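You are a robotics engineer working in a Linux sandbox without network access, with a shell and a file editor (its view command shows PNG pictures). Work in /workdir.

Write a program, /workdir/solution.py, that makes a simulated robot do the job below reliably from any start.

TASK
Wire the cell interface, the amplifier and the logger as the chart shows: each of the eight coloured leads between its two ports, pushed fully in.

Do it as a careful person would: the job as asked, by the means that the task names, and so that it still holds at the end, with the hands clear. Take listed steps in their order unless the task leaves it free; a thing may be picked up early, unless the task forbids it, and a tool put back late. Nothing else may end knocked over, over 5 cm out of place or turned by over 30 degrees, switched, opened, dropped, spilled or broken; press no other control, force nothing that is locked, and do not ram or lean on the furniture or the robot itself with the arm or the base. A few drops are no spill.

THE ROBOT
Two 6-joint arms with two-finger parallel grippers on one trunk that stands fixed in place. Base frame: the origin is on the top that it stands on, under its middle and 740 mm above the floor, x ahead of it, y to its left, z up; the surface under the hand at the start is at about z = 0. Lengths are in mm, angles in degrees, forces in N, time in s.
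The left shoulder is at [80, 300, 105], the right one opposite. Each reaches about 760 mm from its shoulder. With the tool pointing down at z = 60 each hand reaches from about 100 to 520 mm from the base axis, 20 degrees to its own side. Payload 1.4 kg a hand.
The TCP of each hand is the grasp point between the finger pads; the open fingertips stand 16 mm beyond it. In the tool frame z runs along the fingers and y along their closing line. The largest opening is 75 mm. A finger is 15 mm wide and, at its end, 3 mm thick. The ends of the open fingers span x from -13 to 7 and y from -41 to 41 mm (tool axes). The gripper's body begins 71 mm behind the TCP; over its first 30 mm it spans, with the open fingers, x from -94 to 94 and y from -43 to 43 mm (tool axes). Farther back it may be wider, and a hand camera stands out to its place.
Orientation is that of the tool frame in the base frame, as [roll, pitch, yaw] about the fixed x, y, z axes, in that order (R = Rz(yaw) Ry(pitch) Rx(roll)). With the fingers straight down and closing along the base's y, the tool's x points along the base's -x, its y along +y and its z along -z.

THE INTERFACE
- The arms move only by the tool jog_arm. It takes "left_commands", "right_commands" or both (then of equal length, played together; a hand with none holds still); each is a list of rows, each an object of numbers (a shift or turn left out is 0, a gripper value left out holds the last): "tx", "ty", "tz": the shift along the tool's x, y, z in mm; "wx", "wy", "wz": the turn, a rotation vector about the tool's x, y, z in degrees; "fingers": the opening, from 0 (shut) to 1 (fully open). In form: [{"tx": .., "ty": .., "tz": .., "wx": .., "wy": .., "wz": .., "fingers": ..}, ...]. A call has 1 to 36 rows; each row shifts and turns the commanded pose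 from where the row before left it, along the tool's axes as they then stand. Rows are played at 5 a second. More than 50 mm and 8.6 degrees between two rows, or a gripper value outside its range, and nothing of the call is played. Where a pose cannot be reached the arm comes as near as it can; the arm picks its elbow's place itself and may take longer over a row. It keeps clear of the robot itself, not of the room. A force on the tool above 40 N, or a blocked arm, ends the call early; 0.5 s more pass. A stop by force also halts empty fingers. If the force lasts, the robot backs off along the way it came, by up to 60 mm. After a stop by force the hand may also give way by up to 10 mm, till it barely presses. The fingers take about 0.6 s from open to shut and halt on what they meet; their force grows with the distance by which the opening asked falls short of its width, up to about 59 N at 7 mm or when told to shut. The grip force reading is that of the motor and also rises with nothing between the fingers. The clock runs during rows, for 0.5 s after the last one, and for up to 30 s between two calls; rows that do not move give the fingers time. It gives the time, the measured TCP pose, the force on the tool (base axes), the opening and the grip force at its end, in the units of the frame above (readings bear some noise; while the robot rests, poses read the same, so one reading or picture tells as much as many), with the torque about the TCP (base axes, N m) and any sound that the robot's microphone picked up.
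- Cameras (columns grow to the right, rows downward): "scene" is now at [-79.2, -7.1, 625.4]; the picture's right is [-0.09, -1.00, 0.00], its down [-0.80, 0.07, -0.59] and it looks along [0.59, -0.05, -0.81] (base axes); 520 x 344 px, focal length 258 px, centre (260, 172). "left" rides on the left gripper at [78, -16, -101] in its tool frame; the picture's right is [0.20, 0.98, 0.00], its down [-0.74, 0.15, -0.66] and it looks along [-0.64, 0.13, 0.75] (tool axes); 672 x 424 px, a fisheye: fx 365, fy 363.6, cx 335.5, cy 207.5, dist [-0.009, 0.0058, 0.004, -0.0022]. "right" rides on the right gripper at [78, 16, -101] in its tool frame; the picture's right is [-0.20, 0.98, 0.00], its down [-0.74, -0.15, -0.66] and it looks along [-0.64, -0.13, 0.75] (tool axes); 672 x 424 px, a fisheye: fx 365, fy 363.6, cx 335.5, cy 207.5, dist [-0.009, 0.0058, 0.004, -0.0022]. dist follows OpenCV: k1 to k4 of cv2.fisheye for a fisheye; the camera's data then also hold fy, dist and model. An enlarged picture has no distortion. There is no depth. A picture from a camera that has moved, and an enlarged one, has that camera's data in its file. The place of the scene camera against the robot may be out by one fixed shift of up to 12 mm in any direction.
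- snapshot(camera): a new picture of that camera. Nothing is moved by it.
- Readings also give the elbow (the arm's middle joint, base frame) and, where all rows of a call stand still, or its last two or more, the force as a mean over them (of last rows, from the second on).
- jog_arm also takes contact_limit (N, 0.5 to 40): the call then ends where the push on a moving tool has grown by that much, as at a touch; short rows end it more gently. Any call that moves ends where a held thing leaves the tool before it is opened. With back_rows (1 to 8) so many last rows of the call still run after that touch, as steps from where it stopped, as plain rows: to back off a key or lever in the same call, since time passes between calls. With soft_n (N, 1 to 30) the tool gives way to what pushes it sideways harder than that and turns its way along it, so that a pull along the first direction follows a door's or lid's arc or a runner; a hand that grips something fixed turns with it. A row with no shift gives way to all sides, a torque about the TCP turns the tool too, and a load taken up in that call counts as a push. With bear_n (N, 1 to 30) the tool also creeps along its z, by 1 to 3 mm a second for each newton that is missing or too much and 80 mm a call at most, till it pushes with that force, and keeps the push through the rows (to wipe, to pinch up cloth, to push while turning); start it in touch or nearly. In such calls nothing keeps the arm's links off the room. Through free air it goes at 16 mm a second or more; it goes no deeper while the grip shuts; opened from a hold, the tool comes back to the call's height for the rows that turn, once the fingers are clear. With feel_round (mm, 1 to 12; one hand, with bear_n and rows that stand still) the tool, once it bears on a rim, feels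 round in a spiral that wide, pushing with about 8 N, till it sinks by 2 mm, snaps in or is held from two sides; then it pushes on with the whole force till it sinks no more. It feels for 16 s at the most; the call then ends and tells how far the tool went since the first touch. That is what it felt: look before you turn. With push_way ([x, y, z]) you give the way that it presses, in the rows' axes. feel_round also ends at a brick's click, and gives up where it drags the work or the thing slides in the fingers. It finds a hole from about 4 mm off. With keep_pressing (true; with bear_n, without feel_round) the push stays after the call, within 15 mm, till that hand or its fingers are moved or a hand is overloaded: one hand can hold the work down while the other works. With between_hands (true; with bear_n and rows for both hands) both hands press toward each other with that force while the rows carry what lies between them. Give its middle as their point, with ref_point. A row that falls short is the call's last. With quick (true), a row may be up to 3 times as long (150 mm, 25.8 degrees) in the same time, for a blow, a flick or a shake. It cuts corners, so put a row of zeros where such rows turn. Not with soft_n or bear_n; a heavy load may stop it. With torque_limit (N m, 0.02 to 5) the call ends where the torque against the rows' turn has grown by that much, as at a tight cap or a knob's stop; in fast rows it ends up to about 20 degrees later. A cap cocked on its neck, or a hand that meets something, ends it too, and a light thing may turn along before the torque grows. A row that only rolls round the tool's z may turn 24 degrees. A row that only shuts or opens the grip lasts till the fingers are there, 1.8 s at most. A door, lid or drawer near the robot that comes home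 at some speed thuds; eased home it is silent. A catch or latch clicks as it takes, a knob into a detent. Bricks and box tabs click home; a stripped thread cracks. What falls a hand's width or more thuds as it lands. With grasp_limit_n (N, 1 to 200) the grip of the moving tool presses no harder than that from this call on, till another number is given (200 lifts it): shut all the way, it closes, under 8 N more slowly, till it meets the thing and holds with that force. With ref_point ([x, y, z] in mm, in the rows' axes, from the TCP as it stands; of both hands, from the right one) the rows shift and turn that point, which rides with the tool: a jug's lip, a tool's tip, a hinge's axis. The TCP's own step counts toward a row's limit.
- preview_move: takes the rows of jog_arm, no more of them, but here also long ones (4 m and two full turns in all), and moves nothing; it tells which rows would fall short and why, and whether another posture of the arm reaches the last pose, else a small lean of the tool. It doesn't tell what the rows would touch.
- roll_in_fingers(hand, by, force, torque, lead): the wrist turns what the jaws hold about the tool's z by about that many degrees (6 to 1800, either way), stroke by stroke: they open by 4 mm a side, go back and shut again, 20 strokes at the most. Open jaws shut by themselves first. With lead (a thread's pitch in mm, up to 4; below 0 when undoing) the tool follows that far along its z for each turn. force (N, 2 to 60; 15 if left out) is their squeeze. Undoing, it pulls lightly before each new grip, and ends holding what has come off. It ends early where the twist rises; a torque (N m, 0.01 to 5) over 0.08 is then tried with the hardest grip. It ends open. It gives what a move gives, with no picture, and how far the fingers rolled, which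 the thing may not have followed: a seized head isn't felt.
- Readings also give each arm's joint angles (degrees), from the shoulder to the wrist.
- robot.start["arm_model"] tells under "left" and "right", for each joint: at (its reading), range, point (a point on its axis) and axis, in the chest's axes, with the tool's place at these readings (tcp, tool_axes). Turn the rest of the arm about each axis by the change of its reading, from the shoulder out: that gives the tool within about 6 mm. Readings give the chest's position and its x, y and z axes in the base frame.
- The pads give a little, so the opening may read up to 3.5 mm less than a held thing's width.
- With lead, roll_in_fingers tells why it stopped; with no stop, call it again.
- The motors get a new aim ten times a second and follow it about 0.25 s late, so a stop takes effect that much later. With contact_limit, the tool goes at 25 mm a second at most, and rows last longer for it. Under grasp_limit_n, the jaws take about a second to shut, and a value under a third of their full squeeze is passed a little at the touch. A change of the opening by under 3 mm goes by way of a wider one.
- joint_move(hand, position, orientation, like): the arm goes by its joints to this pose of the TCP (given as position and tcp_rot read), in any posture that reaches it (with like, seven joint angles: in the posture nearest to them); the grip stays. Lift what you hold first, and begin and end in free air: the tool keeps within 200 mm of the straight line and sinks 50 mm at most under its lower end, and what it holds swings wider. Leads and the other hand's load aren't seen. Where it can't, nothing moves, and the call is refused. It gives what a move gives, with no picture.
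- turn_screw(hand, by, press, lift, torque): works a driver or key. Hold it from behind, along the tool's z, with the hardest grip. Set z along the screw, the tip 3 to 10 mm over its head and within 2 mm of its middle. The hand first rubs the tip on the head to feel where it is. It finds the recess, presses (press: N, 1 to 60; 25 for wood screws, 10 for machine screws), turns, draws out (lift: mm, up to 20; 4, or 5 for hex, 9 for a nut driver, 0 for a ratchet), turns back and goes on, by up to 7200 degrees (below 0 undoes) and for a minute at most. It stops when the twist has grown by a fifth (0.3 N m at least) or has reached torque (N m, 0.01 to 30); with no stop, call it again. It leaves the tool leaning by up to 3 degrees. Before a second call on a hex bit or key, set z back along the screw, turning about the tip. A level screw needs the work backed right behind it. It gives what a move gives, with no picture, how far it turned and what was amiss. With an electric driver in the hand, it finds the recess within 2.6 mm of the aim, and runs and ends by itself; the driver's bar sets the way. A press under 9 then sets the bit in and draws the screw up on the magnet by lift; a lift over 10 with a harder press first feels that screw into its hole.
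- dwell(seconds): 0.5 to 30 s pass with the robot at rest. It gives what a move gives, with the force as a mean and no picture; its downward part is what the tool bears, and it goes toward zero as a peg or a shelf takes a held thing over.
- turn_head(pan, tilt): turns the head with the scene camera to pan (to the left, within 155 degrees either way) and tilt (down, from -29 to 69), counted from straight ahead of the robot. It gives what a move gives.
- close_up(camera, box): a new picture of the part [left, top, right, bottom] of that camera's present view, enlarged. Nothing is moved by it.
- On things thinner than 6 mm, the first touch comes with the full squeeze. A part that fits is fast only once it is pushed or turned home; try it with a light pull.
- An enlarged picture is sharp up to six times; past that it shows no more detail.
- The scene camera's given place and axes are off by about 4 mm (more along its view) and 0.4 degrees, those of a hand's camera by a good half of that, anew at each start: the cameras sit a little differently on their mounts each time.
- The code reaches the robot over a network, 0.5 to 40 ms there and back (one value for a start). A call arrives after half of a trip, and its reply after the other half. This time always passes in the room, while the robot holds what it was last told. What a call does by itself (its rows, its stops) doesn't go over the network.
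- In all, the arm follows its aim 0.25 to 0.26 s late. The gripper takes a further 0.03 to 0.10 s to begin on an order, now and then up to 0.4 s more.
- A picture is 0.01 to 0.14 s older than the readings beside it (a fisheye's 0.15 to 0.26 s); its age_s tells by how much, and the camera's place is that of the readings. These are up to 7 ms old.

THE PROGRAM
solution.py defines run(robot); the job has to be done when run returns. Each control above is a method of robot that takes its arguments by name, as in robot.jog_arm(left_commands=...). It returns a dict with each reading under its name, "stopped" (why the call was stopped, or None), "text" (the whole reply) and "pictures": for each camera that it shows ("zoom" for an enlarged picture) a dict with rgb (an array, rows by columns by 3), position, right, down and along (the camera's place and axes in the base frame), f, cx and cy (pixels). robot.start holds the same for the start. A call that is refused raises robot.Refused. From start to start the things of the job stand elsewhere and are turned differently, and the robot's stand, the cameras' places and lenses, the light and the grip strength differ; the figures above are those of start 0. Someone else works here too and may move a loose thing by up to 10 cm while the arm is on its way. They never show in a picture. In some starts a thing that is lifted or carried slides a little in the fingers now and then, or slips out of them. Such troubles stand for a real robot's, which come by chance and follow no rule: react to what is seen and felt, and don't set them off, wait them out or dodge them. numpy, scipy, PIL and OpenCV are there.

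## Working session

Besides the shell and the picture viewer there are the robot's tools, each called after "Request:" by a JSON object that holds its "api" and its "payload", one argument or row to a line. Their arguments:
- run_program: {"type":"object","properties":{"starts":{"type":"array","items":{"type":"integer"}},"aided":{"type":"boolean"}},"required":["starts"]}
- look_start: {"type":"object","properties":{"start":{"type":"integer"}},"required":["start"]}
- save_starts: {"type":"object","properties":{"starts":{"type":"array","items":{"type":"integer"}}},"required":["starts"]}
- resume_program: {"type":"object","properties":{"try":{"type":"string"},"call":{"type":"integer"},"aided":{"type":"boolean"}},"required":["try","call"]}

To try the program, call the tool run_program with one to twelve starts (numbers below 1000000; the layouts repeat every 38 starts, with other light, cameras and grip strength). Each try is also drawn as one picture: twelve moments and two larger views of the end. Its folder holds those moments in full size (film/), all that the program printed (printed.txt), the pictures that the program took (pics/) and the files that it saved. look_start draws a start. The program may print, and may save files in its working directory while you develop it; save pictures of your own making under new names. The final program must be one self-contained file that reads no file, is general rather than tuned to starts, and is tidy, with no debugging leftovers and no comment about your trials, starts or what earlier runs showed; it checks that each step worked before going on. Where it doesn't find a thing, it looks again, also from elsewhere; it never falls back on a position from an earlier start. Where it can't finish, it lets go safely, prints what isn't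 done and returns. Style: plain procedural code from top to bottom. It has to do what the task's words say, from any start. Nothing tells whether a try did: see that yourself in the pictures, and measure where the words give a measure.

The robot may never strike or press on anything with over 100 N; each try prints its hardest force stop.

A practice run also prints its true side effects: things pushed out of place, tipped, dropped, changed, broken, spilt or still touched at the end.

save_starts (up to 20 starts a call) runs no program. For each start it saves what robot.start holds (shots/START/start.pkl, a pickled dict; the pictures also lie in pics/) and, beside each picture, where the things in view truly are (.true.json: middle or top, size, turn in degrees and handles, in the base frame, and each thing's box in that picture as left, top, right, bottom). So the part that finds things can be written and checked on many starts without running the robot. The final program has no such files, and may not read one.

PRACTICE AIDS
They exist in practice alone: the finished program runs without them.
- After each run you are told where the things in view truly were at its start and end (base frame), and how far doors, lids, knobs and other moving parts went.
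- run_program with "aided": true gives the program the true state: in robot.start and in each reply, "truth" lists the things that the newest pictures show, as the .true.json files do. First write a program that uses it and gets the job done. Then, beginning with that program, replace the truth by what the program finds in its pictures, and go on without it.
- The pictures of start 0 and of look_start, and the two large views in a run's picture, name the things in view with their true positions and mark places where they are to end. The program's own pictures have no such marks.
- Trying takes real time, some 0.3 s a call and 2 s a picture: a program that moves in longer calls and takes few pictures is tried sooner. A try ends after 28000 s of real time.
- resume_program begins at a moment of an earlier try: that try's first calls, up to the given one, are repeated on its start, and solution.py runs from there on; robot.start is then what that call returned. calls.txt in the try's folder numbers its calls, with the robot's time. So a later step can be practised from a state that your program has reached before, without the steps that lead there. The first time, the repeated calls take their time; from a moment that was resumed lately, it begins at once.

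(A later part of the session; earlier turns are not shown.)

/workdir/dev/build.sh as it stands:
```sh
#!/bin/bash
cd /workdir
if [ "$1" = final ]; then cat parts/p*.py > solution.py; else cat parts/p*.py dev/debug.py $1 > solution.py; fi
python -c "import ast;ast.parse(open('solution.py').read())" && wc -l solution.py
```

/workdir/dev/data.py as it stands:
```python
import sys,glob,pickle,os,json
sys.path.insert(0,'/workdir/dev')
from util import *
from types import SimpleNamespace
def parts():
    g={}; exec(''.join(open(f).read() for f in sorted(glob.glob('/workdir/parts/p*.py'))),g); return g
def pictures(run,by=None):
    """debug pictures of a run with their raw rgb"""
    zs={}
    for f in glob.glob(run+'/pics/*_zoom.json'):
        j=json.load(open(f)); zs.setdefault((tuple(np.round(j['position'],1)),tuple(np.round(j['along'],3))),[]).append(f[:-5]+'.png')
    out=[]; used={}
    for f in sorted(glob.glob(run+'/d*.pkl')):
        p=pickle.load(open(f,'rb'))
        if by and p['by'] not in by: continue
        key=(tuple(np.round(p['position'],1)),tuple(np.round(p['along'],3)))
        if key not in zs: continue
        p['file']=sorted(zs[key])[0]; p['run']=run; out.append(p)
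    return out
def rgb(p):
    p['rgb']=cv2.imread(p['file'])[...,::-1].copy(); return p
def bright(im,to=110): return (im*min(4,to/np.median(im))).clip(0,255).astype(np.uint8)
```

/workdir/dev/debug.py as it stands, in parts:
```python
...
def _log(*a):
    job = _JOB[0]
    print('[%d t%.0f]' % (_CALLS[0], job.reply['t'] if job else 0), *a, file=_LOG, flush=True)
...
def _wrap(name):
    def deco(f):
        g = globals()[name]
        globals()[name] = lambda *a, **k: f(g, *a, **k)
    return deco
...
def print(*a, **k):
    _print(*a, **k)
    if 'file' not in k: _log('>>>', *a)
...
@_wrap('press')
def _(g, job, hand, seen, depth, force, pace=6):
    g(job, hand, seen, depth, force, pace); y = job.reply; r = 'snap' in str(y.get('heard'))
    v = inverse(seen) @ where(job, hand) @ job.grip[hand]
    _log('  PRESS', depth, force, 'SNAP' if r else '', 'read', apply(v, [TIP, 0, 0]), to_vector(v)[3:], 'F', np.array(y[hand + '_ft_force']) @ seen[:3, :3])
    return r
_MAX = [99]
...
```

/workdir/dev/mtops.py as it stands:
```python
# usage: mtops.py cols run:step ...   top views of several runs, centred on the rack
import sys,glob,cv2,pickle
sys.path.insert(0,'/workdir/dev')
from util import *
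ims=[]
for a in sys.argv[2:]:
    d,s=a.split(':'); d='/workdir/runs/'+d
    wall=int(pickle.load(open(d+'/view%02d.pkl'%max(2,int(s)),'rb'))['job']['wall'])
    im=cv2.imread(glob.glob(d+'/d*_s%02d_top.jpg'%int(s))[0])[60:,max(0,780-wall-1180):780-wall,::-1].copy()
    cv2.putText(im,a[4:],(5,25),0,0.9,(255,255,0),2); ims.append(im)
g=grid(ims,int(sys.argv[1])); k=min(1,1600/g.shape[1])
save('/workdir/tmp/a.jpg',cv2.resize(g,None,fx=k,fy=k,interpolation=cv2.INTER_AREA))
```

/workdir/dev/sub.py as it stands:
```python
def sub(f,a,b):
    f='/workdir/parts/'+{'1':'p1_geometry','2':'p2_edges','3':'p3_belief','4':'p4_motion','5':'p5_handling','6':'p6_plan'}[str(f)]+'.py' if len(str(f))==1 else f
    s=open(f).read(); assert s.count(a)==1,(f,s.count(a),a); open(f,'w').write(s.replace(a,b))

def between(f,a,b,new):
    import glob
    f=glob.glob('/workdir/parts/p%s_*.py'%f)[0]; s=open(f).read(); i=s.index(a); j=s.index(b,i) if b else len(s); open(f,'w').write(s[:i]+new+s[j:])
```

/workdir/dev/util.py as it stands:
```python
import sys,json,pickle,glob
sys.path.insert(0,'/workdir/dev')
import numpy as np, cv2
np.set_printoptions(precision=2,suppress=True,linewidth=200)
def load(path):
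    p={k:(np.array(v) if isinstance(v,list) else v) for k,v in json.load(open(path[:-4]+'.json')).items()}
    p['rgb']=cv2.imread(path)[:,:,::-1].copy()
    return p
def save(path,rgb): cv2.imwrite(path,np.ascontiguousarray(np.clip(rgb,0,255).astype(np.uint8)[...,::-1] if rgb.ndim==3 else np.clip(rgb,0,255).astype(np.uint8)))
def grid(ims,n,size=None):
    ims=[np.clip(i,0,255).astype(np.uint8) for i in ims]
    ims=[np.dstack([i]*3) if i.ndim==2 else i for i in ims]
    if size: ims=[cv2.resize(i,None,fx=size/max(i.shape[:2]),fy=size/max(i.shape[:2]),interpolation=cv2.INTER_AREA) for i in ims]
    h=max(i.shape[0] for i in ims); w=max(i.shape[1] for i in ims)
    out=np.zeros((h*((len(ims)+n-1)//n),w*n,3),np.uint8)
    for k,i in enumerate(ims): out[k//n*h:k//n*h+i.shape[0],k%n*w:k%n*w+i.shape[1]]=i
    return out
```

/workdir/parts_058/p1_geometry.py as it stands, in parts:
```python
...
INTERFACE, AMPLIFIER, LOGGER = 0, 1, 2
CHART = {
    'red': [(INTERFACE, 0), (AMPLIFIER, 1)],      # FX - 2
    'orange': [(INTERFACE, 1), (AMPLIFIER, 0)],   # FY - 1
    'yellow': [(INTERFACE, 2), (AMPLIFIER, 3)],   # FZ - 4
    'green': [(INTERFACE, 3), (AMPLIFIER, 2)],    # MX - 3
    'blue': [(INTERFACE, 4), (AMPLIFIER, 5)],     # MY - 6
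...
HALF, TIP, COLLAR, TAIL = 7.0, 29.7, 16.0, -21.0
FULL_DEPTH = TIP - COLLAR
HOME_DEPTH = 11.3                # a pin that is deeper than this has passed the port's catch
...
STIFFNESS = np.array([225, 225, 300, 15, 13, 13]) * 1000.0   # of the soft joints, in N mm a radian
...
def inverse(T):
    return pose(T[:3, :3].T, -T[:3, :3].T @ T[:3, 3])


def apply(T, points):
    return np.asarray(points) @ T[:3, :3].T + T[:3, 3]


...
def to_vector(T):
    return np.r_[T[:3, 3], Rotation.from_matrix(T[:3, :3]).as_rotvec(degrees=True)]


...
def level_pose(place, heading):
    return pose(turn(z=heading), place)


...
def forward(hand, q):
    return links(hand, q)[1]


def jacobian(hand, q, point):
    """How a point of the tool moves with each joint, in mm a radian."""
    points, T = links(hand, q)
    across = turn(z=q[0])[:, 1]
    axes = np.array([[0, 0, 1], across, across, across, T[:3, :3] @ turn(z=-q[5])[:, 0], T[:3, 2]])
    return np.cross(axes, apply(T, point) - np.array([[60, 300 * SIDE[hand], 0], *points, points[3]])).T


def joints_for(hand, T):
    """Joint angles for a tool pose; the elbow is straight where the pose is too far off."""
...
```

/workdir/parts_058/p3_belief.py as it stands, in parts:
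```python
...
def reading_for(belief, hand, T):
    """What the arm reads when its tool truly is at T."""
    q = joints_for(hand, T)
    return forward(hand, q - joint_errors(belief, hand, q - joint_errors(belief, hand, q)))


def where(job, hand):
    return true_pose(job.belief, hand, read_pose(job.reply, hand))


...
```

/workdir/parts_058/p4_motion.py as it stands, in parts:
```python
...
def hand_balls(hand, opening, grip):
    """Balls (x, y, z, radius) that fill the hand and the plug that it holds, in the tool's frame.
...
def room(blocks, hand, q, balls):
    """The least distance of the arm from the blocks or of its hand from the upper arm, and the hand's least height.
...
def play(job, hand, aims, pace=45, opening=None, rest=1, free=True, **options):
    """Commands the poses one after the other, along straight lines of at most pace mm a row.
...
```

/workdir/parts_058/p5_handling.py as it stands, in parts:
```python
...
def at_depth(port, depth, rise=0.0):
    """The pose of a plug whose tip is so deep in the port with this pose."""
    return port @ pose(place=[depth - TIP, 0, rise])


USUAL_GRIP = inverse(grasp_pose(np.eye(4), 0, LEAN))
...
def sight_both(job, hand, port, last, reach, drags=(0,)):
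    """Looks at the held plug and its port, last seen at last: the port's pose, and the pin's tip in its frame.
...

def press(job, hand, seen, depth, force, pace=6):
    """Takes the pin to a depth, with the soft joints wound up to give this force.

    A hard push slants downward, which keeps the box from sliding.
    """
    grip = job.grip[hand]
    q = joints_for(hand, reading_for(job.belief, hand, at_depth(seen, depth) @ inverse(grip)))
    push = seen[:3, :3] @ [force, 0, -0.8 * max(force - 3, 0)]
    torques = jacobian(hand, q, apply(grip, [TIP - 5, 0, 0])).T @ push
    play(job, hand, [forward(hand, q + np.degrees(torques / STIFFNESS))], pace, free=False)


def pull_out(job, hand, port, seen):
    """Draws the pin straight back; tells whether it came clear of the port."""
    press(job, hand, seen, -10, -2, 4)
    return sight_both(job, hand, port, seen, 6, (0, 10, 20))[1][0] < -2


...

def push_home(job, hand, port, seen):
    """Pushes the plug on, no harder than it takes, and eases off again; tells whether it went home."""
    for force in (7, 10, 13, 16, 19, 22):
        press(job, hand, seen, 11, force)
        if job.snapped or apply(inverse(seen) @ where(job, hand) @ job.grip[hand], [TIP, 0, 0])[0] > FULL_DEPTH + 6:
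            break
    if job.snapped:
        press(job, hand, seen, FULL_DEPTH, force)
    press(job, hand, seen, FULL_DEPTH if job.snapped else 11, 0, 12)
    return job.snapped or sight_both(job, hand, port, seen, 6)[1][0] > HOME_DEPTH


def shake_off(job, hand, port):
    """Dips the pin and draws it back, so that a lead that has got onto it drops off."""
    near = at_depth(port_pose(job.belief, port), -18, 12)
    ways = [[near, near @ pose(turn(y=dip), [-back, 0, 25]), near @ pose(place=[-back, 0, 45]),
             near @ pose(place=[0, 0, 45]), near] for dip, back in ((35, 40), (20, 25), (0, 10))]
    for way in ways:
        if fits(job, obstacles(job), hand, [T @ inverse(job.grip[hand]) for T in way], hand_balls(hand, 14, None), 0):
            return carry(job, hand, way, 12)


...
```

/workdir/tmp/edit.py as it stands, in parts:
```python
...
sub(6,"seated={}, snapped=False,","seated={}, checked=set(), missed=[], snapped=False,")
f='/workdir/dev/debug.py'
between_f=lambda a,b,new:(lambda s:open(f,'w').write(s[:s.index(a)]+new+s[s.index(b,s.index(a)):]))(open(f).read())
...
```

```bash
cd /workdir && sed -n 160,182p runs/058_start1056/log.txt | cut -c1-200; tail -32 runs/058_start1056/log.txt | cut -c1-160; cat parts/p4_motion.py
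```

```text
[403 t566]    -> s12 white [ 284. -457.] -51 right grasp 0 42 cost 1 port (2, 0)  cpu 1.4
[405 t576]   lying off [-0.8 -3.3  0.2 -0.7  0.2  2.3] score 0.65
[411 t585]   shut 12.6 off [ 1.2 -1.  -1.1] z 7.2
[411 t585]   bring pivot [ 281.5 -230.    41. ]
[415 t593]   port (2, 0) off [-0.6 -0.2 -0.1 -0.6  0.3  0.1] share 1.00
[415 t593]   tip [-6.1 -1.3 10.3] rot [ 0.   2.4 -0.4] slip [ 0.4 -1.   0.4  2.5] sh 0.53 1.00
[418 t595]   tip [-5.3  0.3 -0.9] rot [-0.6  1.1 -0.2] slip [ 0.5  0.  -0.   0.4] sh 0.71 1.00
[419 t598]   PRESS 8 3  read [ 5.8 -0.6 -0.9] [-0.1  0.5  0. ] F [-3.8  0.3 -1.6]
[420 t598]   tip [ 4.8 -0.1 -1.6] rot [-0.1  0.5 -0.2] slip [-0. -0.  0.  0.] sh 0.67 1.00
[421 t599]   PRESS 11 7  read [ 8.4  0.6 -0.6] [0.3 0.5 0. ] F [-11.9   0.8   7.5]
[422 t600]   PRESS 11 10  read [ 9.   0.7 -0.3] [0.3 0.5 0. ] F [-13.    0.3   8.1]
[423 t601]   PRESS 11 13  read [10.6  0.8 -0.2] [0.3 0.1 0.1] F [-13.6  -0.3   6.8]
[424 t602]   PRESS 11 16  read [12.2  0.9  0. ] [0.3 0.  0.2] F [-11.7   0.2   6.5]
[425 t603]   PRESS 11 19  read [13.6  1.1  0.2] [ 0.3 -0.4  0.2] F [-10.6  -0.5   4.5]
[426 t604]   PRESS 11 22  read [14.1  1.   0.3] [ 0.3 -0.4  0.2] F [-9.1  0.4  5. ]
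[427 t605]   PRESS 11 0  read [12.2  0.   0.1] [ 0.1 -0.3 -0.1] F [ 4.3  0.1 -3.2]
[428 t605]   tip [ 9.7 -0.3 -1.5] rot [ 0.1 -0.3 -0.4] slip [ 0.2 -0.1 -0.  -0.1] sh 0.72 1.00
[429 t608]   PRESS -10 -2  read [-9.3  0.  -0.3] [-0.1 -0.1  0.1] F [ 5.5  1.2 -2.9]
[430 t608]   tip [ 7.   0.1 -1.4] rot [-0.1 -0.1 -0.5] slip [-0.2  0.   0.   0.1] sh 0.71 1.00
[432 t609] TEXT ["right hand out of reach, approached as far as the arm can: row 4 (row 4: the arm would meet the robot's body; short by 3.0 mm and 0.0 degrees)"]
[434 t612] >>> white lead: the panel is not seen well
[445 t618] BOX MOVED 2 [-17.2   0.6   0.    0.    0.    2.6]
[445 t618] == step 13 seated 8 plugs pur(182,370,90|2.12) pur(193,14,-84|2.12)
[1634 t2230] == step 57 seated 15 plugs bla(224,-479,-60|2.08)
[1634 t2230]    -> s57 black [ 224. -479.] -60 right grasp 0 42 cost 42480 MOVE to [ 215.  -508.7] -70  cpu 2.3
[1636 t2241]   lying off [-0.3 -3.8 -0.  -0.7  0.1 -1.8] score 0.73
[1642 t2249]   shut 12.6 off [ 0.7 -0.2  0.2] z 7.0
[1642 t2249]   bring pivot [ 281.  -262.4   41. ]
[1644 t2252]   lay down, width 12.6
[1659 t2262] == step 58 seated 15 plugs bla(215,-508,-66|2.05)
[1659 t2262]    -> s58 black [ 215. -508.] -66 right grasp 0 42 cost 43398 MOVE to [ 222.8 -479.7] -70  cpu 2.7
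[1661 t2273]   lying off [ 0.6 -3.2  0.5 -0.8  0.  -2.2] score 0.73
[1667 t2281]   shut 12.8 off [-0.4  0.5 -0.6] z 7.5
[1667 t2281]   bring pivot [ 281.  -262.4   41. ]
[1669 t2283]   lay down, width 12.8
[1684 t2294] == step 59 seated 15 plugs bla(223,-480,-60|2.07)
[1684 t2294]    -> s59 black [ 223. -480.] -60 right grasp 0 42 cost 44542 MOVE to [ 196.7 -471. ] -77  cpu 2.6
[1686 t2304]   lying off [ 0.1 -2.7  0.3 -0.8  0.  -2.2] score 0.72
[1692 t2312]   shut 13.0 off [ 0.4  0.  -0.2] z 7.3
[1692 t2312]   bring pivot [ 281.  -262.4   41. ]
[1694 t2315]   lay down, width 12.8
[1709 t2325] == step 60 seated 15 plugs bla(198,-471,-69|2.04)
[1709 t2325]    -> s60 black [ 198. -471.] -69 right grasp 0 42 cost 46239 MOVE to [ 215.  -508.7] -70  cpu 3.3
[1711 t2337]   lying off [ 0.1 -3.5  0.7 -0.8 -0.1 -0.2] score 0.70
[1717 t2345]   shut 12.8 off [ 0.6  0.4 -0.9] z 7.7
[1717 t2345]   bring pivot [ 281.  -262.4   41. ]
[1719 t2348]   lay down, width 12.6
[1734 t2358] == step 61 seated 15 plugs bla(216,-506,-69|2.04)
[1734 t2358]    -> s61 black [ 216. -506.] -69 right grasp 0 42 cost 46916 MOVE to [ 215.  -508.7] -70  cpu 1.7
[1736 t2367]   lying off [ 0.5 -3.8  0.4 -0.9 -0.   0.8] score 0.72
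[1742 t2375]   shut 12.8 off [-0.2 -0.1 -0.2] z 7.4
[1742 t2375]   bring pivot [ 281.  -262.4   41. ]
[1744 t2378]   lay down, width 12.8
[1749 t2388] >>> not done, or not seen to be fully in: white, black
[1749 t2388] end; real 3547 s, cpu 403 s boxes [ 353.5  182.4   -0.7  350.3  -39.4   -0.8  314.2 -329.7    2.8]


# ---------------------------------------------------------------- moving

def hand_balls(hand, opening, grip):
    """Balls (x, y, z, radius) that fill the hand and the plug that it holds, in the tool's frame.

    The first is the camera's housing.
    """
    finger = [(5, 14, 2), (-4, 14, 2), (4, 2, 3), (-15, 2, 3), (3, -12, 4), (-12, -12, 4), (-27, -12, 4), (-1, -34, 8),
              (-22, -34, 8), (-44, -34, 8), (-5, -56, 12), (-30, -56, 12), (-56, -56, 12), (-82, -62, 12)]
    balls = [(85, -17 * SIDE[hand], -110, 28), (78, -16 * SIDE[hand], -101, 18), (45, -8 * SIDE[hand], -112, 10),
             (15, 0, -118, 10), (-44, 0, -125, 38), (-44, 0, -165, 42)]
    balls += [(x, side * (opening / 2 + r), z, r) for x, z, r in finger for side in (1, -1)]
    balls += points_of(np.linspace(-88, 1, 5), np.linspace(-37, 37, 4), [-77, -95], [7]).tolist()
    if grip is not None:
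        balls += [(*apply(grip, [x, 0, 0]), r) for x, r in ((-15, 6), (-4, 9), (6, 9), (19, 3), (TIP - 2, 2))]
    return np.array(balls)


def obstacles(job):
    """All that an arm must keep off, as blocks: inverse poses, middles and half sizes.

    The last four are the parked left and right arm, and their bases.
    """
    blocks = [(port_pose(job.belief, (box, 0)), box_span(box)) for box in range(3)]
    blocks += [(port_pose(job.belief, port), [[-48, -8, -12], [0, 8, 8]]) for port in job.seated]
    behind = port_pose(job.belief, (AMPLIFIER, 0))[0, 3] + BOX_DEPTH
    spans = [[[behind, -2000, 0], [2000, 2000, 2000]], [[-2000, -2000, 0], [2000, job.wall + 10, 2000]],
             [[-40, -40, 0], [40, 40, 2000]], [[-140, -90, 540], [40, 90, 2000]]]
    spans += [[[10, 300 * side - 105, 0], [105, 300 * side + 105, 45]] for side in SIDE.values()]
    spans += [[[-130, 300 * side - 90, 420], [200, 300 * side + 90, 800]] for side in SIDE.values()]
    spans += [[[5, 300 * side - 54, 0], [122, 300 * side + 54, 149]] for side in SIDE.values()]
    blocks += [(np.eye(4), span) for span in spans]
    spans = np.array([span for _, span in blocks], float)
    return np.array([inverse(T) for T, _ in blocks]), spans.mean(1), (spans[:, 1] - spans[:, 0]) / 2


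def room(blocks, hand, q, balls):
    """The least distance of the arm from the blocks or of its hand from the upper arm, and the hand's least height.

    The robot keeps the camera's housing off itself.
    """
    points, T = links(hand, q)
    upper, held = np.linspace(points[0], points[1], 5), apply(T, balls[:, :3])
    centres = np.r_[upper[1:], held, np.linspace(points[1], points[2], 6)[1:], points[3:]]
    radii = np.r_[40, 40, 40, 50, balls[:, 3], np.full(6, 48)]
    local = np.einsum('bij,nj->bni', blocks[0][:, :3, :3], centres) + blocks[0][:, None, :3, 3]
    beyond = abs(local - blocks[1][:, None]) - blocks[2][:, None]
    distances = np.linalg.norm(np.maximum(beyond, 0), axis=2) + np.minimum(beyond.max(2), 0) - radii
    distances[-2:, :5] = distances[-4 if hand == 'left' else -3] = np.inf
    own = np.linalg.norm(held[1:, None] - upper, axis=2) - balls[1:, 3:] - 55
    return min(distances.min(), own.min()), (centres[:, 2] - radii).min()


def workable(hand, q, spare=0):
    """Whether the joints are in range, the elbow is bent and the wrist is well off the axis of the base."""
    out = (links(hand, q)[0][3] - links(hand, q)[0][0]) @ turn(z=q[0])[:, 0] + 20
    return q[2] > 24 and out > 45 and np.all((q > JOINT_LOW + spare) & (q < JOINT_HIGH - spare))


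def reach_joints(job, hand, T):
    """The joint angles for a true pose; None if the arm cannot work there."""
    q = joints_for(hand, T)
    return q if q[2] > 24 and workable(hand, q - joint_errors(job.belief, hand, q)) else None


def fits(job, blocks, hand, poses, balls, margin=3.0):
    for T in poses:
        q = reach_joints(job, hand, T)
        if q is None or room(blocks, hand, q, balls)[0] < margin:
            return False
    return True


def row_count(A, B, pace):
    step = to_vector(inverse(A) @ B)
    return max(np.linalg.norm(step[:3]) / pace, np.linalg.norm(step[3:]) / 7.5)


def trailing(job, hand):
    return np.linalg.norm(read_pose(job.reply, hand)[:3, 3] - job.aim[hand][:3, 3])


def settle(job, hand, aim):
    """Commands a pose close by, exactly and whatever was commanded before."""
    angles = Rotation.from_matrix(aim[:3, :3]).as_euler('xyz', degrees=True)
    try:
        job.reply = job.robot.joint_move(hand=hand, position=aim[:3, 3].tolist(), orientation=angles.tolist(),
                                         like=list(job.reply[hand + '_joint angles']))
    except job.robot.Refused as refusal:
        job.aim[hand] = read_pose(job.reply, hand)
        raise Trouble(f'the {hand} arm cannot get there: {refusal}')
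    job.aim[hand] = read_pose(job.reply, hand) if job.reply['stopped'] else aim
    if job.reply['stopped'] or trailing(job, hand) > 10:
        raise Trouble(f'the {hand} arm is held back')


def play(job, hand, aims, pace=45, opening=None, rest=1, free=True, **options):
    """Commands the poses one after the other, along straight lines of at most pace mm a row.

    free: nothing holds the tool, so that it has to arrive.
    """
    poses = [job.aim[hand]]
    for aim in aims:
        last = poses[-1]
        count, step = int(row_count(last, aim, pace)) + 1, to_vector(inverse(last) @ aim)
        poses += [last @ from_vector(step * k / count) for k in range(1, count + 1)]
    poses += poses[-1:] * rest
    rows = [dict(zip(('tx', 'ty', 'tz', 'wx', 'wy', 'wz'), to_vector(inverse(A) @ B).tolist()))
            for A, B in zip(poses, poses[1:])]
    if opening is not None:
        rows[0]['fingers'] = opening / FULL_OPENING
    for first in range(0, len(rows), 36):
        job.reply = job.robot.jog_arm(**{hand + '_commands': rows[first:first + 36]}, **options)
        job.snapped |= 'snap' in str(job.reply.get('heard'))
        job.aim[hand] = read_pose(job.reply, hand) if job.reply['stopped'] else poses[:first + 37][-1]
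        if job.reply['stopped'] and options:
            return
        if job.reply['stopped']:
            raise Trouble(f"the {hand} arm was stopped: {job.reply['stopped']}")
        if 'out of reach' in job.reply['text'] and trailing(job, hand) > 25:
            settle(job, hand, read_pose(job.reply, hand))
            raise Trouble(f'the {hand} arm fell short')
        if free and trailing(job, hand) > 6:
            settle(job, hand, job.aim[hand])


def move(job, hand, goals, pace=10, **options):
    """A short move along straight lines through true poses."""
    play(job, hand, [reading_for(job.belief, hand, T) for T in goals], pace, **options)
    return where(job, hand)


def move_exactly(job, hand, T):
    settle(job, hand, reading_for(job.belief, hand, T))
    job.reply = job.robot.dwell(seconds=0.7)   # the pictures lag behind the readings


def set_fingers(job, hand, opening):
    play(job, hand, [], opening=opening, rest=3, free=False)
    return job.reply[hand + '_gripper_width']


def sweep(hand, stops, pace):
    """Joint angles from stop to stop, one set a row."""
    path = []
    for a, b in zip(stops, stops[1:]):
        probes = [forward(hand, q) for q in np.linspace(a, b, 6)]
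        count = int(5.2 * max(row_count(A, B, pace) for A, B in zip(probes, probes[1:]))) + 1
        path += list(np.linspace(a, b, count + 1)[1:])
    return path


def detours(job, hand, start, goal):
    """Lists of stops between two postures, the plainest first."""
    yield []
    for lift in (30, 70, 120):
        raised = [reach_joints(job, hand, shifted(forward(hand, q), [-0.5 * lift, 0, lift])) for q in (start, goal)]
        raised = [q for q in raised if q is not None]
        yield from [[q] for q in raised] + [raised]
    chance = np.random.default_rng(0)
    for spread in np.linspace(0.1, 1, 200):
        yield [start + (goal - start) * share + spread * (chance.uniform(0, 0.5) * (PARKED - start)
                                                          + chance.normal(0, 20, 6)) for share in (0.2, 0.8)]


def route(job, hand, start, goal, balls, pace, allowed=None):
    """Joint angles, one set a row, that lead clear of all things; None if there is no such way."""
    blocks = obstacles(job)
    least = np.min([(12, 60)] + [np.array(room(blocks, hand, q, balls)) - 1.5 for q in (start, goal)], axis=0)
    for stops in detours(job, hand, start, goal):
        if all(workable(hand, q, 4) for q in stops):
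            path = sweep(hand, [start, *stops, goal], pace)
            if all(np.all(room(blocks, hand, q, balls) >= least) and (allowed is None or allowed(forward(hand, q)))
                   for q in path):
                return path
    return None


def travel(job, hand, goals, opening=None, anchor=None):
    """Takes the tool through true poses, clear of all things; a held plug stays within its lead of the anchor."""
    grip, poses = job.grip[hand], [where(job, hand), *goals]
    balls = hand_balls(hand, max(job.reply[hand + '_gripper_width'], opening or 0), grip)
    stops = [joints_for(hand, T) for T in poses]

    def stretch(T):
        return 0 if anchor is None else np.linalg.norm(apply(T @ grip, BEND) - anchor)

    most, path = max(SPAN, *map(stretch, poses)) + 10, []
    for start, goal in zip(stops, stops[1:]):
        part = route(job, hand, start, goal, balls, 42 if grip is None else 26, lambda T: stretch(T) <= most)
        if part is None:
            raise Trouble(f'the {hand} arm finds no free way')
        path += part
    play(job, hand, [reading_for(job.belief, hand, forward(hand, q)) for q in path], 48, opening)


def park(job, hand):
    travel(job, hand, [forward(hand, PARKED)])
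```

```bash
cd /workdir && python dev/mtops.py 2 058_start1056:12 058_start1056:13 058_start1056:18 058_start1056:24
```

```text
(no output)
```

View /workdir/tmp/a.jpg

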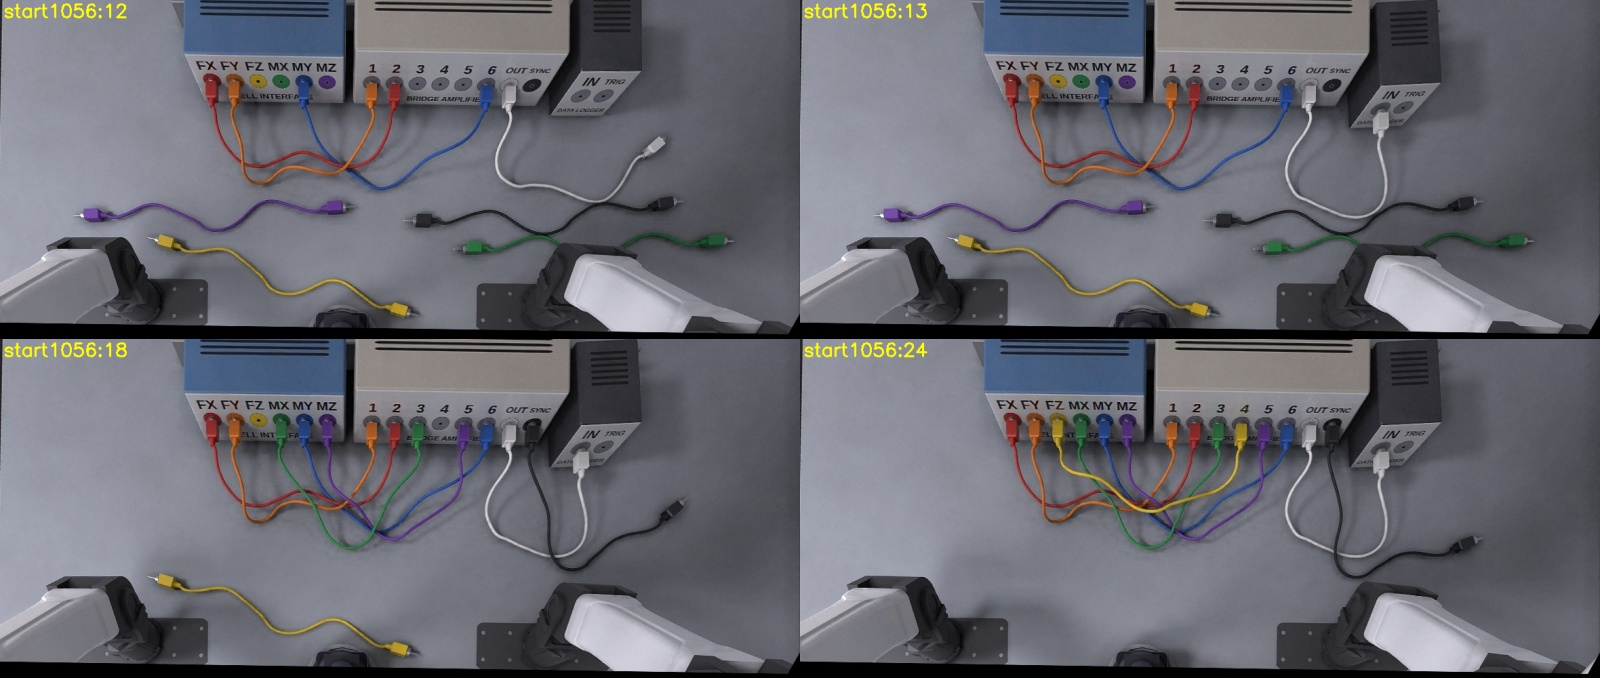

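```bash
cd /workdir && cat > tmp/pr.py <<'E'
import re,glob,collections
import numpy as np
S=[]
for f in sorted(glob.glob('runs/05*/log.txt')+glob.glob('runs/04[4-9]*/log.txt')):
    run=f.split('/')[1]
    if run.startswith('055'): continue
    port=None; seq=[]; hand=None
    txt=open(f).read()
    boxes=re.findall(r'boxes \[([^\]]*)\]',txt); b=np.array(boxes[0].split(),float) if boxes else None
    for l in txt.split('\n'):
        m=re.search(r'-> s\d+ .* (left|right) grasp',l)
        if m: hand=m.group(1)
        m=re.search(r'  port \((\d), (\d)\)',l)
        if m: port=(int(m[1]),int(m[2]))
        m=re.search(r'PRESS 11 (\d+) (SNAP)? read \[([^\]]*)\].*F \[([^\]]*)\]',l)
        if m and int(m[1])>0:
            if int(m[1])==7: seq=[]; S.append((run,port,hand,seq,b))
            seq.append((int(m[1]),bool(m[2]),np.array(m[3].split(),float),np.array(m[4].split(),float)))
for box in range(3):
    print(box,sorted(collections.Counter((s[3][-1][0],s[3][-1][1]) for s in S if s[1][0]==box).items()))
for run,port,hand,seq,b in S:
    if port[0]==2 and (seq[-1][0]>=16 or not seq[-1][1]):
        print(run,port,hand,'x %.0f y %.0f'%tuple(b[6:8]),' '.join('%d:%.1f/%.0f,%.0f%s'%(f,r[0],F[0],F[2],'S' if s else '') for f,s,r,F in seq))
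print()
for run,port,hand,seq,b in S:
    if port[0]==2 and b[6]<362:
        print(run,port,hand,'x %.0f y %.0f'%tuple(b[6:8]),' '.join('%d:%.1f/%.0f,%.0f%s'%(f,r[0],F[0],F[2],'S' if s else '') for f,s,r,F in seq))
E
python tmp/pr.py
```

```text
0 [((7, False), 2), ((7, True), 3), ((10, True), 133), ((13, True), 304), ((16, True), 65), ((19, True), 8), ((22, True), 1)]
1 [((7, False), 2), ((7, True), 5), ((10, True), 183), ((13, True), 404), ((16, True), 81), ((19, True), 7), ((22, False), 4), ((22, True), 4)]
2 [((7, False), 1), ((7, True), 5), ((10, True), 23), ((13, True), 76), ((16, True), 49), ((19, True), 8), ((22, False), 3)]
044_start35 (2, 0) left x 366 y -174 7:12.5/-8,5
045_start102 (2, 0) right x 402 y -378 7:9.1/-14,8 10:10.9/-15,4 13:11.5/-10,7 16:12.1/-11,7S
045_start41 (2, 1) right x 402 y -174 7:9.8/-11,4 10:10.3/-5,7 13:11.2/-9,7 16:13.9/-7,6S
045_start42 (2, 1) right x 407 y -316 7:10.4/-11,3 10:10.8/-11,6 13:11.6/-12,7 16:13.5/-11,3 19:15.0/-10,6S
045_start43 (2, 1) right x 404 y -178 7:9.7/-11,6 10:10.1/-11,8 13:11.7/-10,6 16:14.4/-14,8S
045_start43 (2, 0) right x 404 y -178 7:9.3/-10,9 10:9.3/-13,10 13:11.4/-12,10 16:13.2/-11,10S
045_start44 (2, 1) right x 413 y -322 7:10.2/-11,3 10:10.8/-8,5 13:13.8/-12,5 16:15.2/-8,3S
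045_start68 (2, 1) right x 341 y -328 7:10.2/-12,6 10:10.7/-10,8 13:12.9/-10,3 16:14.0/-9,1S
045_start71 (2, 1) right x 415 y -374 7:10.1/-10,3 10:10.6/-8,7 13:10.9/-10,7 16:14.0/-11,5S
045_start73 (2, 1) right x 366 y -176 7:9.6/-9,2 10:10.1/-10,3 13:11.1/-12,5 16:13.2/-7,5 19:15.5/-11,2S
045_start94 (2, 1) right x 402 y -373 7:10.1/-11,3 10:10.2/-7,6 13:10.9/-12,4 16:14.7/-7,7S
051_start106 (2, 1) right x 344 y -327 7:9.2/-11,6 10:10.3/-9,6 13:12.6/-10,6 16:13.1/-8,3 19:15.6/-7,-1S
051_start106 (2, 0) right x 344 y -327 7:8.5/-11,10 10:8.8/-12,8 13:10.6/-11,8 16:12.7/-11,7S
051_start111 (2, 1) right x 374 y -172 7:9.2/-9,5 10:10.3/-11,6 13:11.8/-10,4 16:14.1/-10,2S
051_start132 (2, 1) right x 404 y -370 7:10.2/-12,4 10:10.9/-10,10 13:13.3/-11,6 16:14.9/-8,8S
051_start45 (2, 1) right x 415 y -265 7:9.5/-10,3 10:11.0/-10,5 13:12.6/-11,3 16:14.6/-9,4S
051_start46 (2, 0) right x 380 y -376 7:8.3/-12,8 10:9.1/-14,11 13:10.9/-12,11 16:11.9/-13,10S
051_start46 (2, 1) right x 380 y -376 7:10.5/-10,5 10:11.0/-12,5 13:11.5/-12,8 16:14.7/-9,5S
051_start50 (2, 0) right x 400 y -169 7:8.2/-13,5 10:9.0/-10,8 13:10.7/-12,8 16:12.2/-11,9S
051_start51 (2, 1) right x 422 y -176 7:9.6/-11,2 10:10.6/-8,5 13:13.1/-9,5 16:15.1/-10,2S
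052_start151 (2, 1) right x 410 y -326 7:9.5/-7,5 10:10.3/-6,5 13:11.8/-8,6 16:14.3/-11,3S
052_start38 (2, 1) right x 401 y -272 7:9.2/-10,5 10:10.3/-12,7 13:12.1/-7,6 16:13.3/-7,3S
052_start38 (2, 0) right x 401 y -272 7:8.4/-13,6 10:9.1/-13,5 13:10.7/-12,9 16:11.9/-12,9 19:13.2/-10,7S
052_start53 (2, 1) right x 394 y -374 7:9.7/-13,4 10:12.1/-11,4 13:12.7/-8,5 16:14.4/-8,5S
052_start58 (2, 1) right x 416 y -272 7:9.5/-7,7 10:10.2/-10,9 13:12.7/-10,6 16:14.6/-8,5S
052_start59 (2, 0) right x 406 y -280 7:8.7/-13,8 10:9.9/-14,8 13:11.2/-15,11 16:12.6/-13,8 19:14.1/-16,9S
052_start61 (2, 1) right x 412 y -274 7:9.6/-10,7 10:10.5/-15,7 13:12.8/-11,4 16:14.7/-9,7S
052_start63 (2, 1) right x 392 y -274 7:9.6/-12,5 10:10.2/-10,9 13:12.3/-10,6 16:13.5/-9,7S
052_start78 (2, 1) right x 408 y -370 7:9.5/-10,3 10:10.0/-11,7 13:12.5/-12,4 16:13.9/-9,5S
053_start107 (2, 1) right x 395 y -173 7:9.7/-12,3 10:9.9/-7,5 13:11.3/-7,5 16:12.5/-10,4 19:14.9/-11,3S
053_start65 (2, 1) right x 423 y -272 7:9.2/-10,3 10:9.9/-6,4 13:10.4/-13,6 16:13.3/-11,3S
053_start80 (2, 1) right x 402 y -316 7:9.3/-10,7 10:11.5/-9,8 13:12.1/-8,6 16:14.4/-12,3S
053_start81 (2, 1) right x 403 y -178 7:10.7/-11,3 10:11.2/-12,6 13:13.1/-8,7 16:15.6/-9,6S
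053_start86 (2, 0) right x 338 y -378 7:9.2/-14,10 10:10.2/-12,10 13:11.3/-9,8 16:13.4/-10,8S
053_start95 (2, 1) right x 404 y -271 7:9.8/-11,2 10:10.4/-4,6 13:11.2/-10,3 16:12.4/-8,5 19:14.6/-9,4S
054_start109 (2, 1) right x 402 y -379 7:9.3/-5,2 10:10.6/-9,6 13:12.6/-8,6 16:14.7/-9,6S
054_start119 (2, 1) right x 408 y -175 7:9.3/-9,7 10:9.7/-11,7 13:11.5/-10,6 16:14.2/-9,7S
054_start122 (2, 1) right x 378 y -379 7:10.1/-9,6 10:10.7/-11,7 13:12.6/-10,7 16:14.1/-11,5S
054_start128 (2, 1) right x 396 y -277 7:8.6/-9,7 10:10.1/-9,7 13:11.9/-11,5 16:13.4/-10,5S
054_start149 (2, 1) right x 371 y -174 7:9.8/-11,5 10:10.5/-12,6 13:11.1/-13,7 16:14.1/-11,2S
054_start170 (2, 0) right x 405 y -369 7:9.9/-11,4 10:10.1/-13,9 13:12.3/-12,8 16:13.5/-11,9S
057_start1006 (2, 1) right x 404 y -371 7:9.1/-11,6 10:10.2/-12,8 13:12.1/-10,6 16:14.2/-9,6S
057_start1009 (2, 0) right x 411 y -277 7:8.9/-12,5 10:9.8/-9,8 13:11.5/-12,8 16:12.8/-11,6S
057_start1012 (2, 1) right x 380 y -319 7:9.0/-10,8 10:9.3/-8,7 13:11.2/-11,5 16:13.0/-8,5S
057_start1012 (2, 0) right x 380 y -319 7:9.0/-14,8 10:9.9/-14,9 13:11.7/-14,8 16:13.1/-9,8S
057_start1014 (2, 1) right x 395 y -380 7:10.6/-12,5 10:10.9/-11,7 13:11.2/-12,8 16:14.9/-11,4S
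057_start1018 (2, 1) right x 345 y -326 7:9.2/-10,3 10:10.2/-7,5 13:11.1/-9,2 16:13.9/-9,-0 19:15.6/-3,-2 22:18.1/-5,-0
057_start1018 (2, 0) right x 345 y -326 7:9.5/-10,3 10:10.0/-6,5 13:10.5/-8,7 16:12.1/-7,4 19:14.3/-8,1 22:15.8/-10,1
057_start988 (2, 1) right x 401 y -273 7:10.3/-12,5 10:10.8/-12,5 13:12.5/-9,5 16:14.7/-7,5S
057_start988 (2, 0) right x 401 y -273 7:9.2/-13,7 10:9.4/-10,9 13:11.4/-13,8 16:12.7/-7,7S
057_start991 (2, 1) right x 402 y -174 7:9.6/-8,7 10:9.8/-12,5 13:12.2/-7,6 16:14.1/-11,6S
057_start996 (2, 1) right x 381 y -376 7:9.4/-5,6 10:10.9/-13,6 13:13.0/-8,6 16:15.0/-14,4S
058_start1030 (2, 1) right x 399 y -320 7:9.4/-9,1 10:10.1/-10,8 13:13.1/-11,4 16:14.6/-11,4S
058_start1034 (2, 1) right x 381 y -378 7:9.9/-10,3 10:10.6/-12,6 13:12.2/-9,6 16:15.1/-10,5S
058_start1040 (2, 1) right x 401 y -277 7:9.2/-11,4 10:9.5/-10,6 13:11.3/-6,5 16:13.9/-7,4S
058_start1044 (2, 1) right x 400 y -373 7:9.8/-7,7 10:9.9/-8,7 13:12.2/-9,7 16:13.6/-11,4S
058_start1048 (2, 1) right x 408 y -371 7:8.8/-9,5 10:9.8/-12,6 13:10.5/-13,7 16:12.5/-8,6 19:14.6/-11,6S
058_start1052 (2, 0) right x 399 y -380 7:7.9/-10,9 10:8.8/-10,10 13:10.4/-14,11 16:12.1/-13,9S
058_start1052 (2, 1) right x 399 y -380 7:10.9/-11,4 10:11.4/-8,7 13:11.4/-9,7 16:15.6/-6,6S
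058_start1056 (2, 0) right x 346 y -325 7:8.4/-12,8 10:9.0/-13,8 13:10.6/-14,7 16:12.2/-12,6 19:13.6/-11,4 22:14.1/-9,5
058_start1061 (2, 0) left x 370 y -174 7:9.8/-9,8 10:11.1/-14,6 13:12.2/-17,10 16:16.1/-16,14S

045_start48 (2, 1) right x 336 y -380 7:10.2/-14,6 10:11.9/-10,2 13:13.5/-10,4S
045_start48 (2, 0) right x 336 y -380 7:10.5/-10,5S
045_start68 (2, 1) right x 341 y -328 7:10.2/-12,6 10:10.7/-10,8 13:12.9/-10,3 16:14.0/-9,1S
045_start68 (2, 0) right x 341 y -328 7:9.4/-11,6 10:10.6/-10,6 13:12.5/-14,8S
051_start106 (2, 1) right x 344 y -327 7:9.2/-11,6 10:10.3/-9,6 13:12.6/-10,6 16:13.1/-8,3 19:15.6/-7,-1S
051_start106 (2, 0) right x 344 y -327 7:8.5/-11,10 10:8.8/-12,8 13:10.6/-11,8 16:12.7/-11,7S
053_start86 (2, 1) right x 338 y -378 7:11.9/-9,5 10:13.1/-12,4S
053_start86 (2, 0) right x 338 y -378 7:9.2/-14,10 10:10.2/-12,10 13:11.3/-9,8 16:13.4/-10,8S
057_start1018 (2, 1) right x 345 y -326 7:9.2/-10,3 10:10.2/-7,5 13:11.1/-9,2 16:13.9/-9,-0 19:15.6/-3,-2 22:18.1/-5,-0
057_start1018 (2, 1) right x 345 y -326 7:11.2/-9,7 10:12.0/-10,5S
057_start1018 (2, 0) right x 345 y -326 7:9.5/-10,3 10:10.0/-6,5 13:10.5/-8,7 16:12.1/-7,4 19:14.3/-8,1 22:15.8/-10,1
058_start1056 (2, 0) right x 346 y -325 7:8.4/-12,8 10:9.0/-13,8 13:10.6/-14,7 16:12.2/-12,6 19:13.6/-11,4 22:14.1/-9,5
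```

```bash
cd /workdir && cat > tmp/cm.py <<'E'
import sys; sys.path.insert(0,'/workdir/dev')
from dry import *
np.set_printoptions(precision=2,suppress=True)
for x,y in ((330,-328),(346,-325),(346,-357),(380,-376),(400,-300),(415,-175),(400,-100)):
    seen=level_pose([x,y,41],0); hand='right'; grip=USUAL_GRIP
    q=joints_for(hand,at_depth(seen,11)@inverse(grip))
    J=jacobian(hand,q,apply(grip,[TIP-5,0,0])); C=J@np.diag(1/STIFFNESS)@J.T
    Cr=np.linalg.inv(np.linalg.inv(C)[np.ix_([0,2],[0,2])])
    print(x,y,q.round(),'Cxx %.2f Cxz %.2f Czz %.2f ratio %.2f'%(Cr[0,0],Cr[0,1],Cr[1,1],Cr[0,1]/Cr[1,1]),'Kxx %.2f Kxz %.2f'%tuple(np.linalg.inv(Cr)[0]), 'room',room((np.array([np.eye(4)]*4),np.array([[66,-300,75.]]*4),np.array([[58,54,75.]]*4)),hand,q,hand_balls(hand,14,None)))
E
python tmp/cm.py; cat > tmp/pr2.py <<'E'
exec(open('tmp/pr.py').read().split('for box in range')[0])
for box in range(3):
    for f in (7,10,13,16,19,22):
        k=[s for S_ in S if S_[1][0]==box for s in S_[3] if s[0]==f and not s[1]]; j=[s for S_ in S if S_[1][0]==box for s in S_[3] if s[0]==f and s[1]]
        if k or j: print(box,f,'stuck n%d'%len(k),k and np.mean([[s[2][0],s[2][2],s[3][0],s[3][2]] for s in k],0).round(1),'snap n%d'%len(j),j and np.mean([[s[2][0],s[2][2],s[3][0],s[3][2]] for s in j],0).round(1))
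E
python tmp/pr2.py; ls dev tmp | head -150 | tr '\n' ' '
```

```text
330 -328 [-10. -33. 152.  20.  -6.  -7.] Cxx 3.48 Cxz 2.75 Czz 2.48 ratio 1.11 Kxx 2.26 Kxz -2.50 room (np.float64(-29.831003144900762), np.float64(38.024550863672495))
346 -325 [ -8. -29. 150.  17.  -5.  -6.] Cxx 3.53 Cxz 2.78 Czz 2.53 ratio 1.10 Kxx 2.17 Kxz -2.39 room (np.float64(-27.07227903727545), np.float64(38.02455086367261))
346 -357 [-17. -26. 148.  18. -12. -13.] Cxx 3.37 Cxz 2.64 Czz 2.41 ratio 1.10 Kxx 2.09 Kxz -2.29 room (np.float64(-25.864398020541813), np.float64(38.02455086367255))
380 -376 [-19. -16. 142.  14. -13. -15.] Cxx 3.37 Cxz 2.62 Czz 2.45 ratio 1.07 Kxx 1.78 Kxz -1.90 room (np.float64(-21.530327177868088), np.float64(38.02455086367255))
400 -300 [  0. -14. 141.  11.  -0.   0.] Cxx 3.62 Cxz 2.86 Czz 2.68 ratio 1.07 Kxx 1.77 Kxz -1.89 room (np.float64(-21.07231745398596), np.float64(38.02455086367238))
415 -175 [ 26.  -3. 131.  13.  17.  20.] Cxx 3.25 Cxz 2.49 Czz 2.45 ratio 1.02 Kxx 1.39 Kxz -1.41 room (np.float64(-19.119762310528415), np.float64(38.02455086367252))
400 -100 [ 40.   3. 124.  18.  26.  32.] Cxx 2.96 Cxz 2.15 Czz 2.21 ratio 0.97 Kxx 1.15 Kxz -1.11 room (np.float64(-19.12242183792364), np.float64(38.02455086367232))
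0 7 stuck n513 [  9.6  -0.5 -10.6   5.3] snap n3 [ 11.3  -0.  -10.3   6. ]
0 10 stuck n378 [ 11.   -0.7 -11.    6.7] snap n133 [ 13.   -0.7 -10.1   6.2]
0 13 stuck n74 [ 11.7  -0.5 -11.4   7.1] snap n304 [ 14.1  -0.7 -11.1   7. ]
0 16 stuck n9 [ 12.6  -0.5 -12.5   8.4] snap n65 [ 14.2  -0.4 -11.3   6.4]
0 19 stuck n1 [ 11.   -1.2 -16.9  13. ] snap n8 [ 14.9  -0.3 -12.9   7.5]
0 22 stuck n0 [] snap n1 [ 13.6  -0.9 -17.5  12.4]
1 7 stuck n685 [  9.6  -0.5 -10.4   5.6] snap n5 [ 10.  -0. -12.   7.]
1 10 stuck n500 [ 10.8  -0.8 -11.3   7.1] snap n183 [ 12.7  -0.5 -10.1   6.4]
1 13 stuck n96 [ 11.7  -0.6 -11.4   7. ] snap n404 [ 14.1  -0.9 -11.5   7.4]
1 16 stuck n15 [ 11.7  -0.6 -14.1   9. ] snap n81 [ 14.1  -0.5 -11.5   7.1]
1 19 stuck n8 [ 12.5  -1.3 -16.7  12.3] snap n7 [ 14.1   0.2 -12.1   6.2]
1 22 stuck n4 [ 13.3  -2.7 -22.1  17.1] snap n4 [ 13.2  -0.3 -13.3   9.2]
2 7 stuck n160 [  9.4  -0.3 -11.    6.3] snap n5 [ 10.2   0.3 -11.6   7. ]
2 10 stuck n136 [ 10.5  -0.3 -10.6   6.9] snap n23 [11.4  0.1 -9.6  6.9]
2 13 stuck n60 [ 11.8  -0.3 -10.6   6.4] snap n76 [ 12.9  -0.2 -10.7   6.6]
2 16 stuck n11 [12.7 -0.1 -9.5  4.8] snap n49 [14.   0.  -9.9  5.7]
2 19 stuck n3 [14.5  0.2 -7.1  1.1] snap n8 [ 14.7   0.  -10.5   4.5]
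2 22 stuck n3 [16.   0.4 -8.1  2. ] snap n0 []
dev: b1.py b2.py boxes.py build.sh burst.py clog.sh data.py debug.py dry.py e1.py e2.py e3.py e4.py e5.py e6.py e7.py e8.py exp_common.py fb.py fit0.py fly.py h1.py h2.py h3.py h4.py h5.py k1.py k2.py kin.py land.py land2.py land3.py land4.py ly.py ly2.py m1.py m2.py mask1.py mkresume.py mtops.py near.py pushes.py r1.py sheet.py showlog.py sub.py t_cal.py t_dim.py t_pitch.py t_plug.py t_pol.py t_rack.py t_rad.py tops.py util.py v.py v2.py vc.py vis0.py w1.py w2.py w3.py w4.py w5.py w6.py w7.py  tmp: a.jpg a.png b.jpg b.png b2.py b3.py b4.py b5.py beside.pkl beside.py beside2.py beside3.py blk.pkl blk.py blkv.py c30.py c35.py cab.py cm.py cmp.py col.pkl col.py cov.py cov2.py cov_045.pkl cov_045.txt cov_051.pkl cov_051.txt dr.py e1.py e2.py e3.py e4.py e5.py ed.py ed1.py ed2.py ed3.py ed4.py ed5.py edit.py edit1.py exp_base.py exp_cont.py exp_draw.py exp_draw2.py exp_fly.py exp_fly2.py exp_guard.py exp_land.py exp_land2.py exp_pinch.py exp_search.py extra.py gaps.py guard.py guard2.py ly.py ly3.py m0.png m12.png m18.png m24.png m30.png m36.png m6.png n12.png n24.png opts.py pnp.pkl po.py pr.py pr2.py sh.py solution_045.py solution_051.py solution_052.py solution_054.py solution_056.py t.py t1.py 
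```

```bash
cd /workdir && python - <<'E'
import sys; sys.path.insert(0,'dev')
from sub import *
between(5,"def press(","def pull_out(",'''def press(job, hand, seen, depth, force, pace=6, slant=0.0):
    """Takes the pin to a depth, with the soft joints wound up to give this force, and a downward one by the slant."""
    grip = job.grip[hand]
    q = joints_for(hand, reading_for(job.belief, hand, at_depth(seen, depth) @ inverse(grip)))
    push = seen[:3, :3] @ [force, 0, -slant * (force - 3)]
    torques = jacobian(hand, q, apply(grip, [TIP - 5, 0, 0])).T @ push
    play(job, hand, [forward(hand, q + np.degrees(torques / STIFFNESS))], pace, free=False)


''')
between(5,"def push_home(","def shake_off(",'''def push_home(job, hand, port, seen):
    """Pushes the plug on, no harder than it takes, and eases off again; tells whether it went home.

    The push slants downward, which keeps the box from sliding; the light logger needs more of that.
    """
    slant = LOGGER_SLANT if port[0] == LOGGER else 0.8
    for force in (7, 10, 13, 16, 19, 22):
        press(job, hand, seen, 11, force, slant=slant)
        if job.snapped or apply(inverse(seen) @ where(job, hand) @ job.grip[hand], [TIP, 0, 0])[0] > FULL_DEPTH + 6:
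            break
    if job.snapped:
        press(job, hand, seen, FULL_DEPTH, force, slant=slant)
    press(job, hand, seen, FULL_DEPTH if job.snapped else 11, 0, 12)
    return job.snapped or sight_both(job, hand, port, seen, 6)[1][0] > HOME_DEPTH


''')
sub('/workdir/dev/debug.py',"""def _(g, job, hand, seen, depth, force, pace=6):
    g(job, hand, seen, depth, force, pace);""","""def _(g, job, hand, seen, depth, force, pace=6, slant=0):
    g(job, hand, seen, depth, force, pace, slant);""")
E
cat > tmp/exp_slant.py <<'E'

CHART['green'], CHART['white'] = CHART['white'], CHART['green']
LOGGER_SLANT = 1.2
def unfinished(job):
    return [c for c in ('green', 'black') if CHART[c][1] not in job.seated]
@_wrap('plugging_steps')
def _(g, job, case):
    return [s for s in g(job, case) if s.port[0] == LOGGER]
def check_ports(job): pass
@_wrap('get_ready')
def _(g, job):
    global LOGGER_SLANT
    LOGGER_SLANT = (1.2, 1.5)[int(job.robot.start['pictures']['scene']['rgb'].sum()) % 2]; g(job); _MAX[0] = 3
@_wrap('push_home')
def _(g, job, hand, port, seen):
    r = g(job, hand, port, seen)
    now, tip = sight_both(job, hand, port, seen, 6)
    _log('SLANT', LOGGER_SLANT, port, r, 'slid', to_vector(inverse(seen) @ now), 'tip', tip)
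    return r
E
dev/build.sh tmp/exp_slant.py
```

```text
2018 solution.py
```

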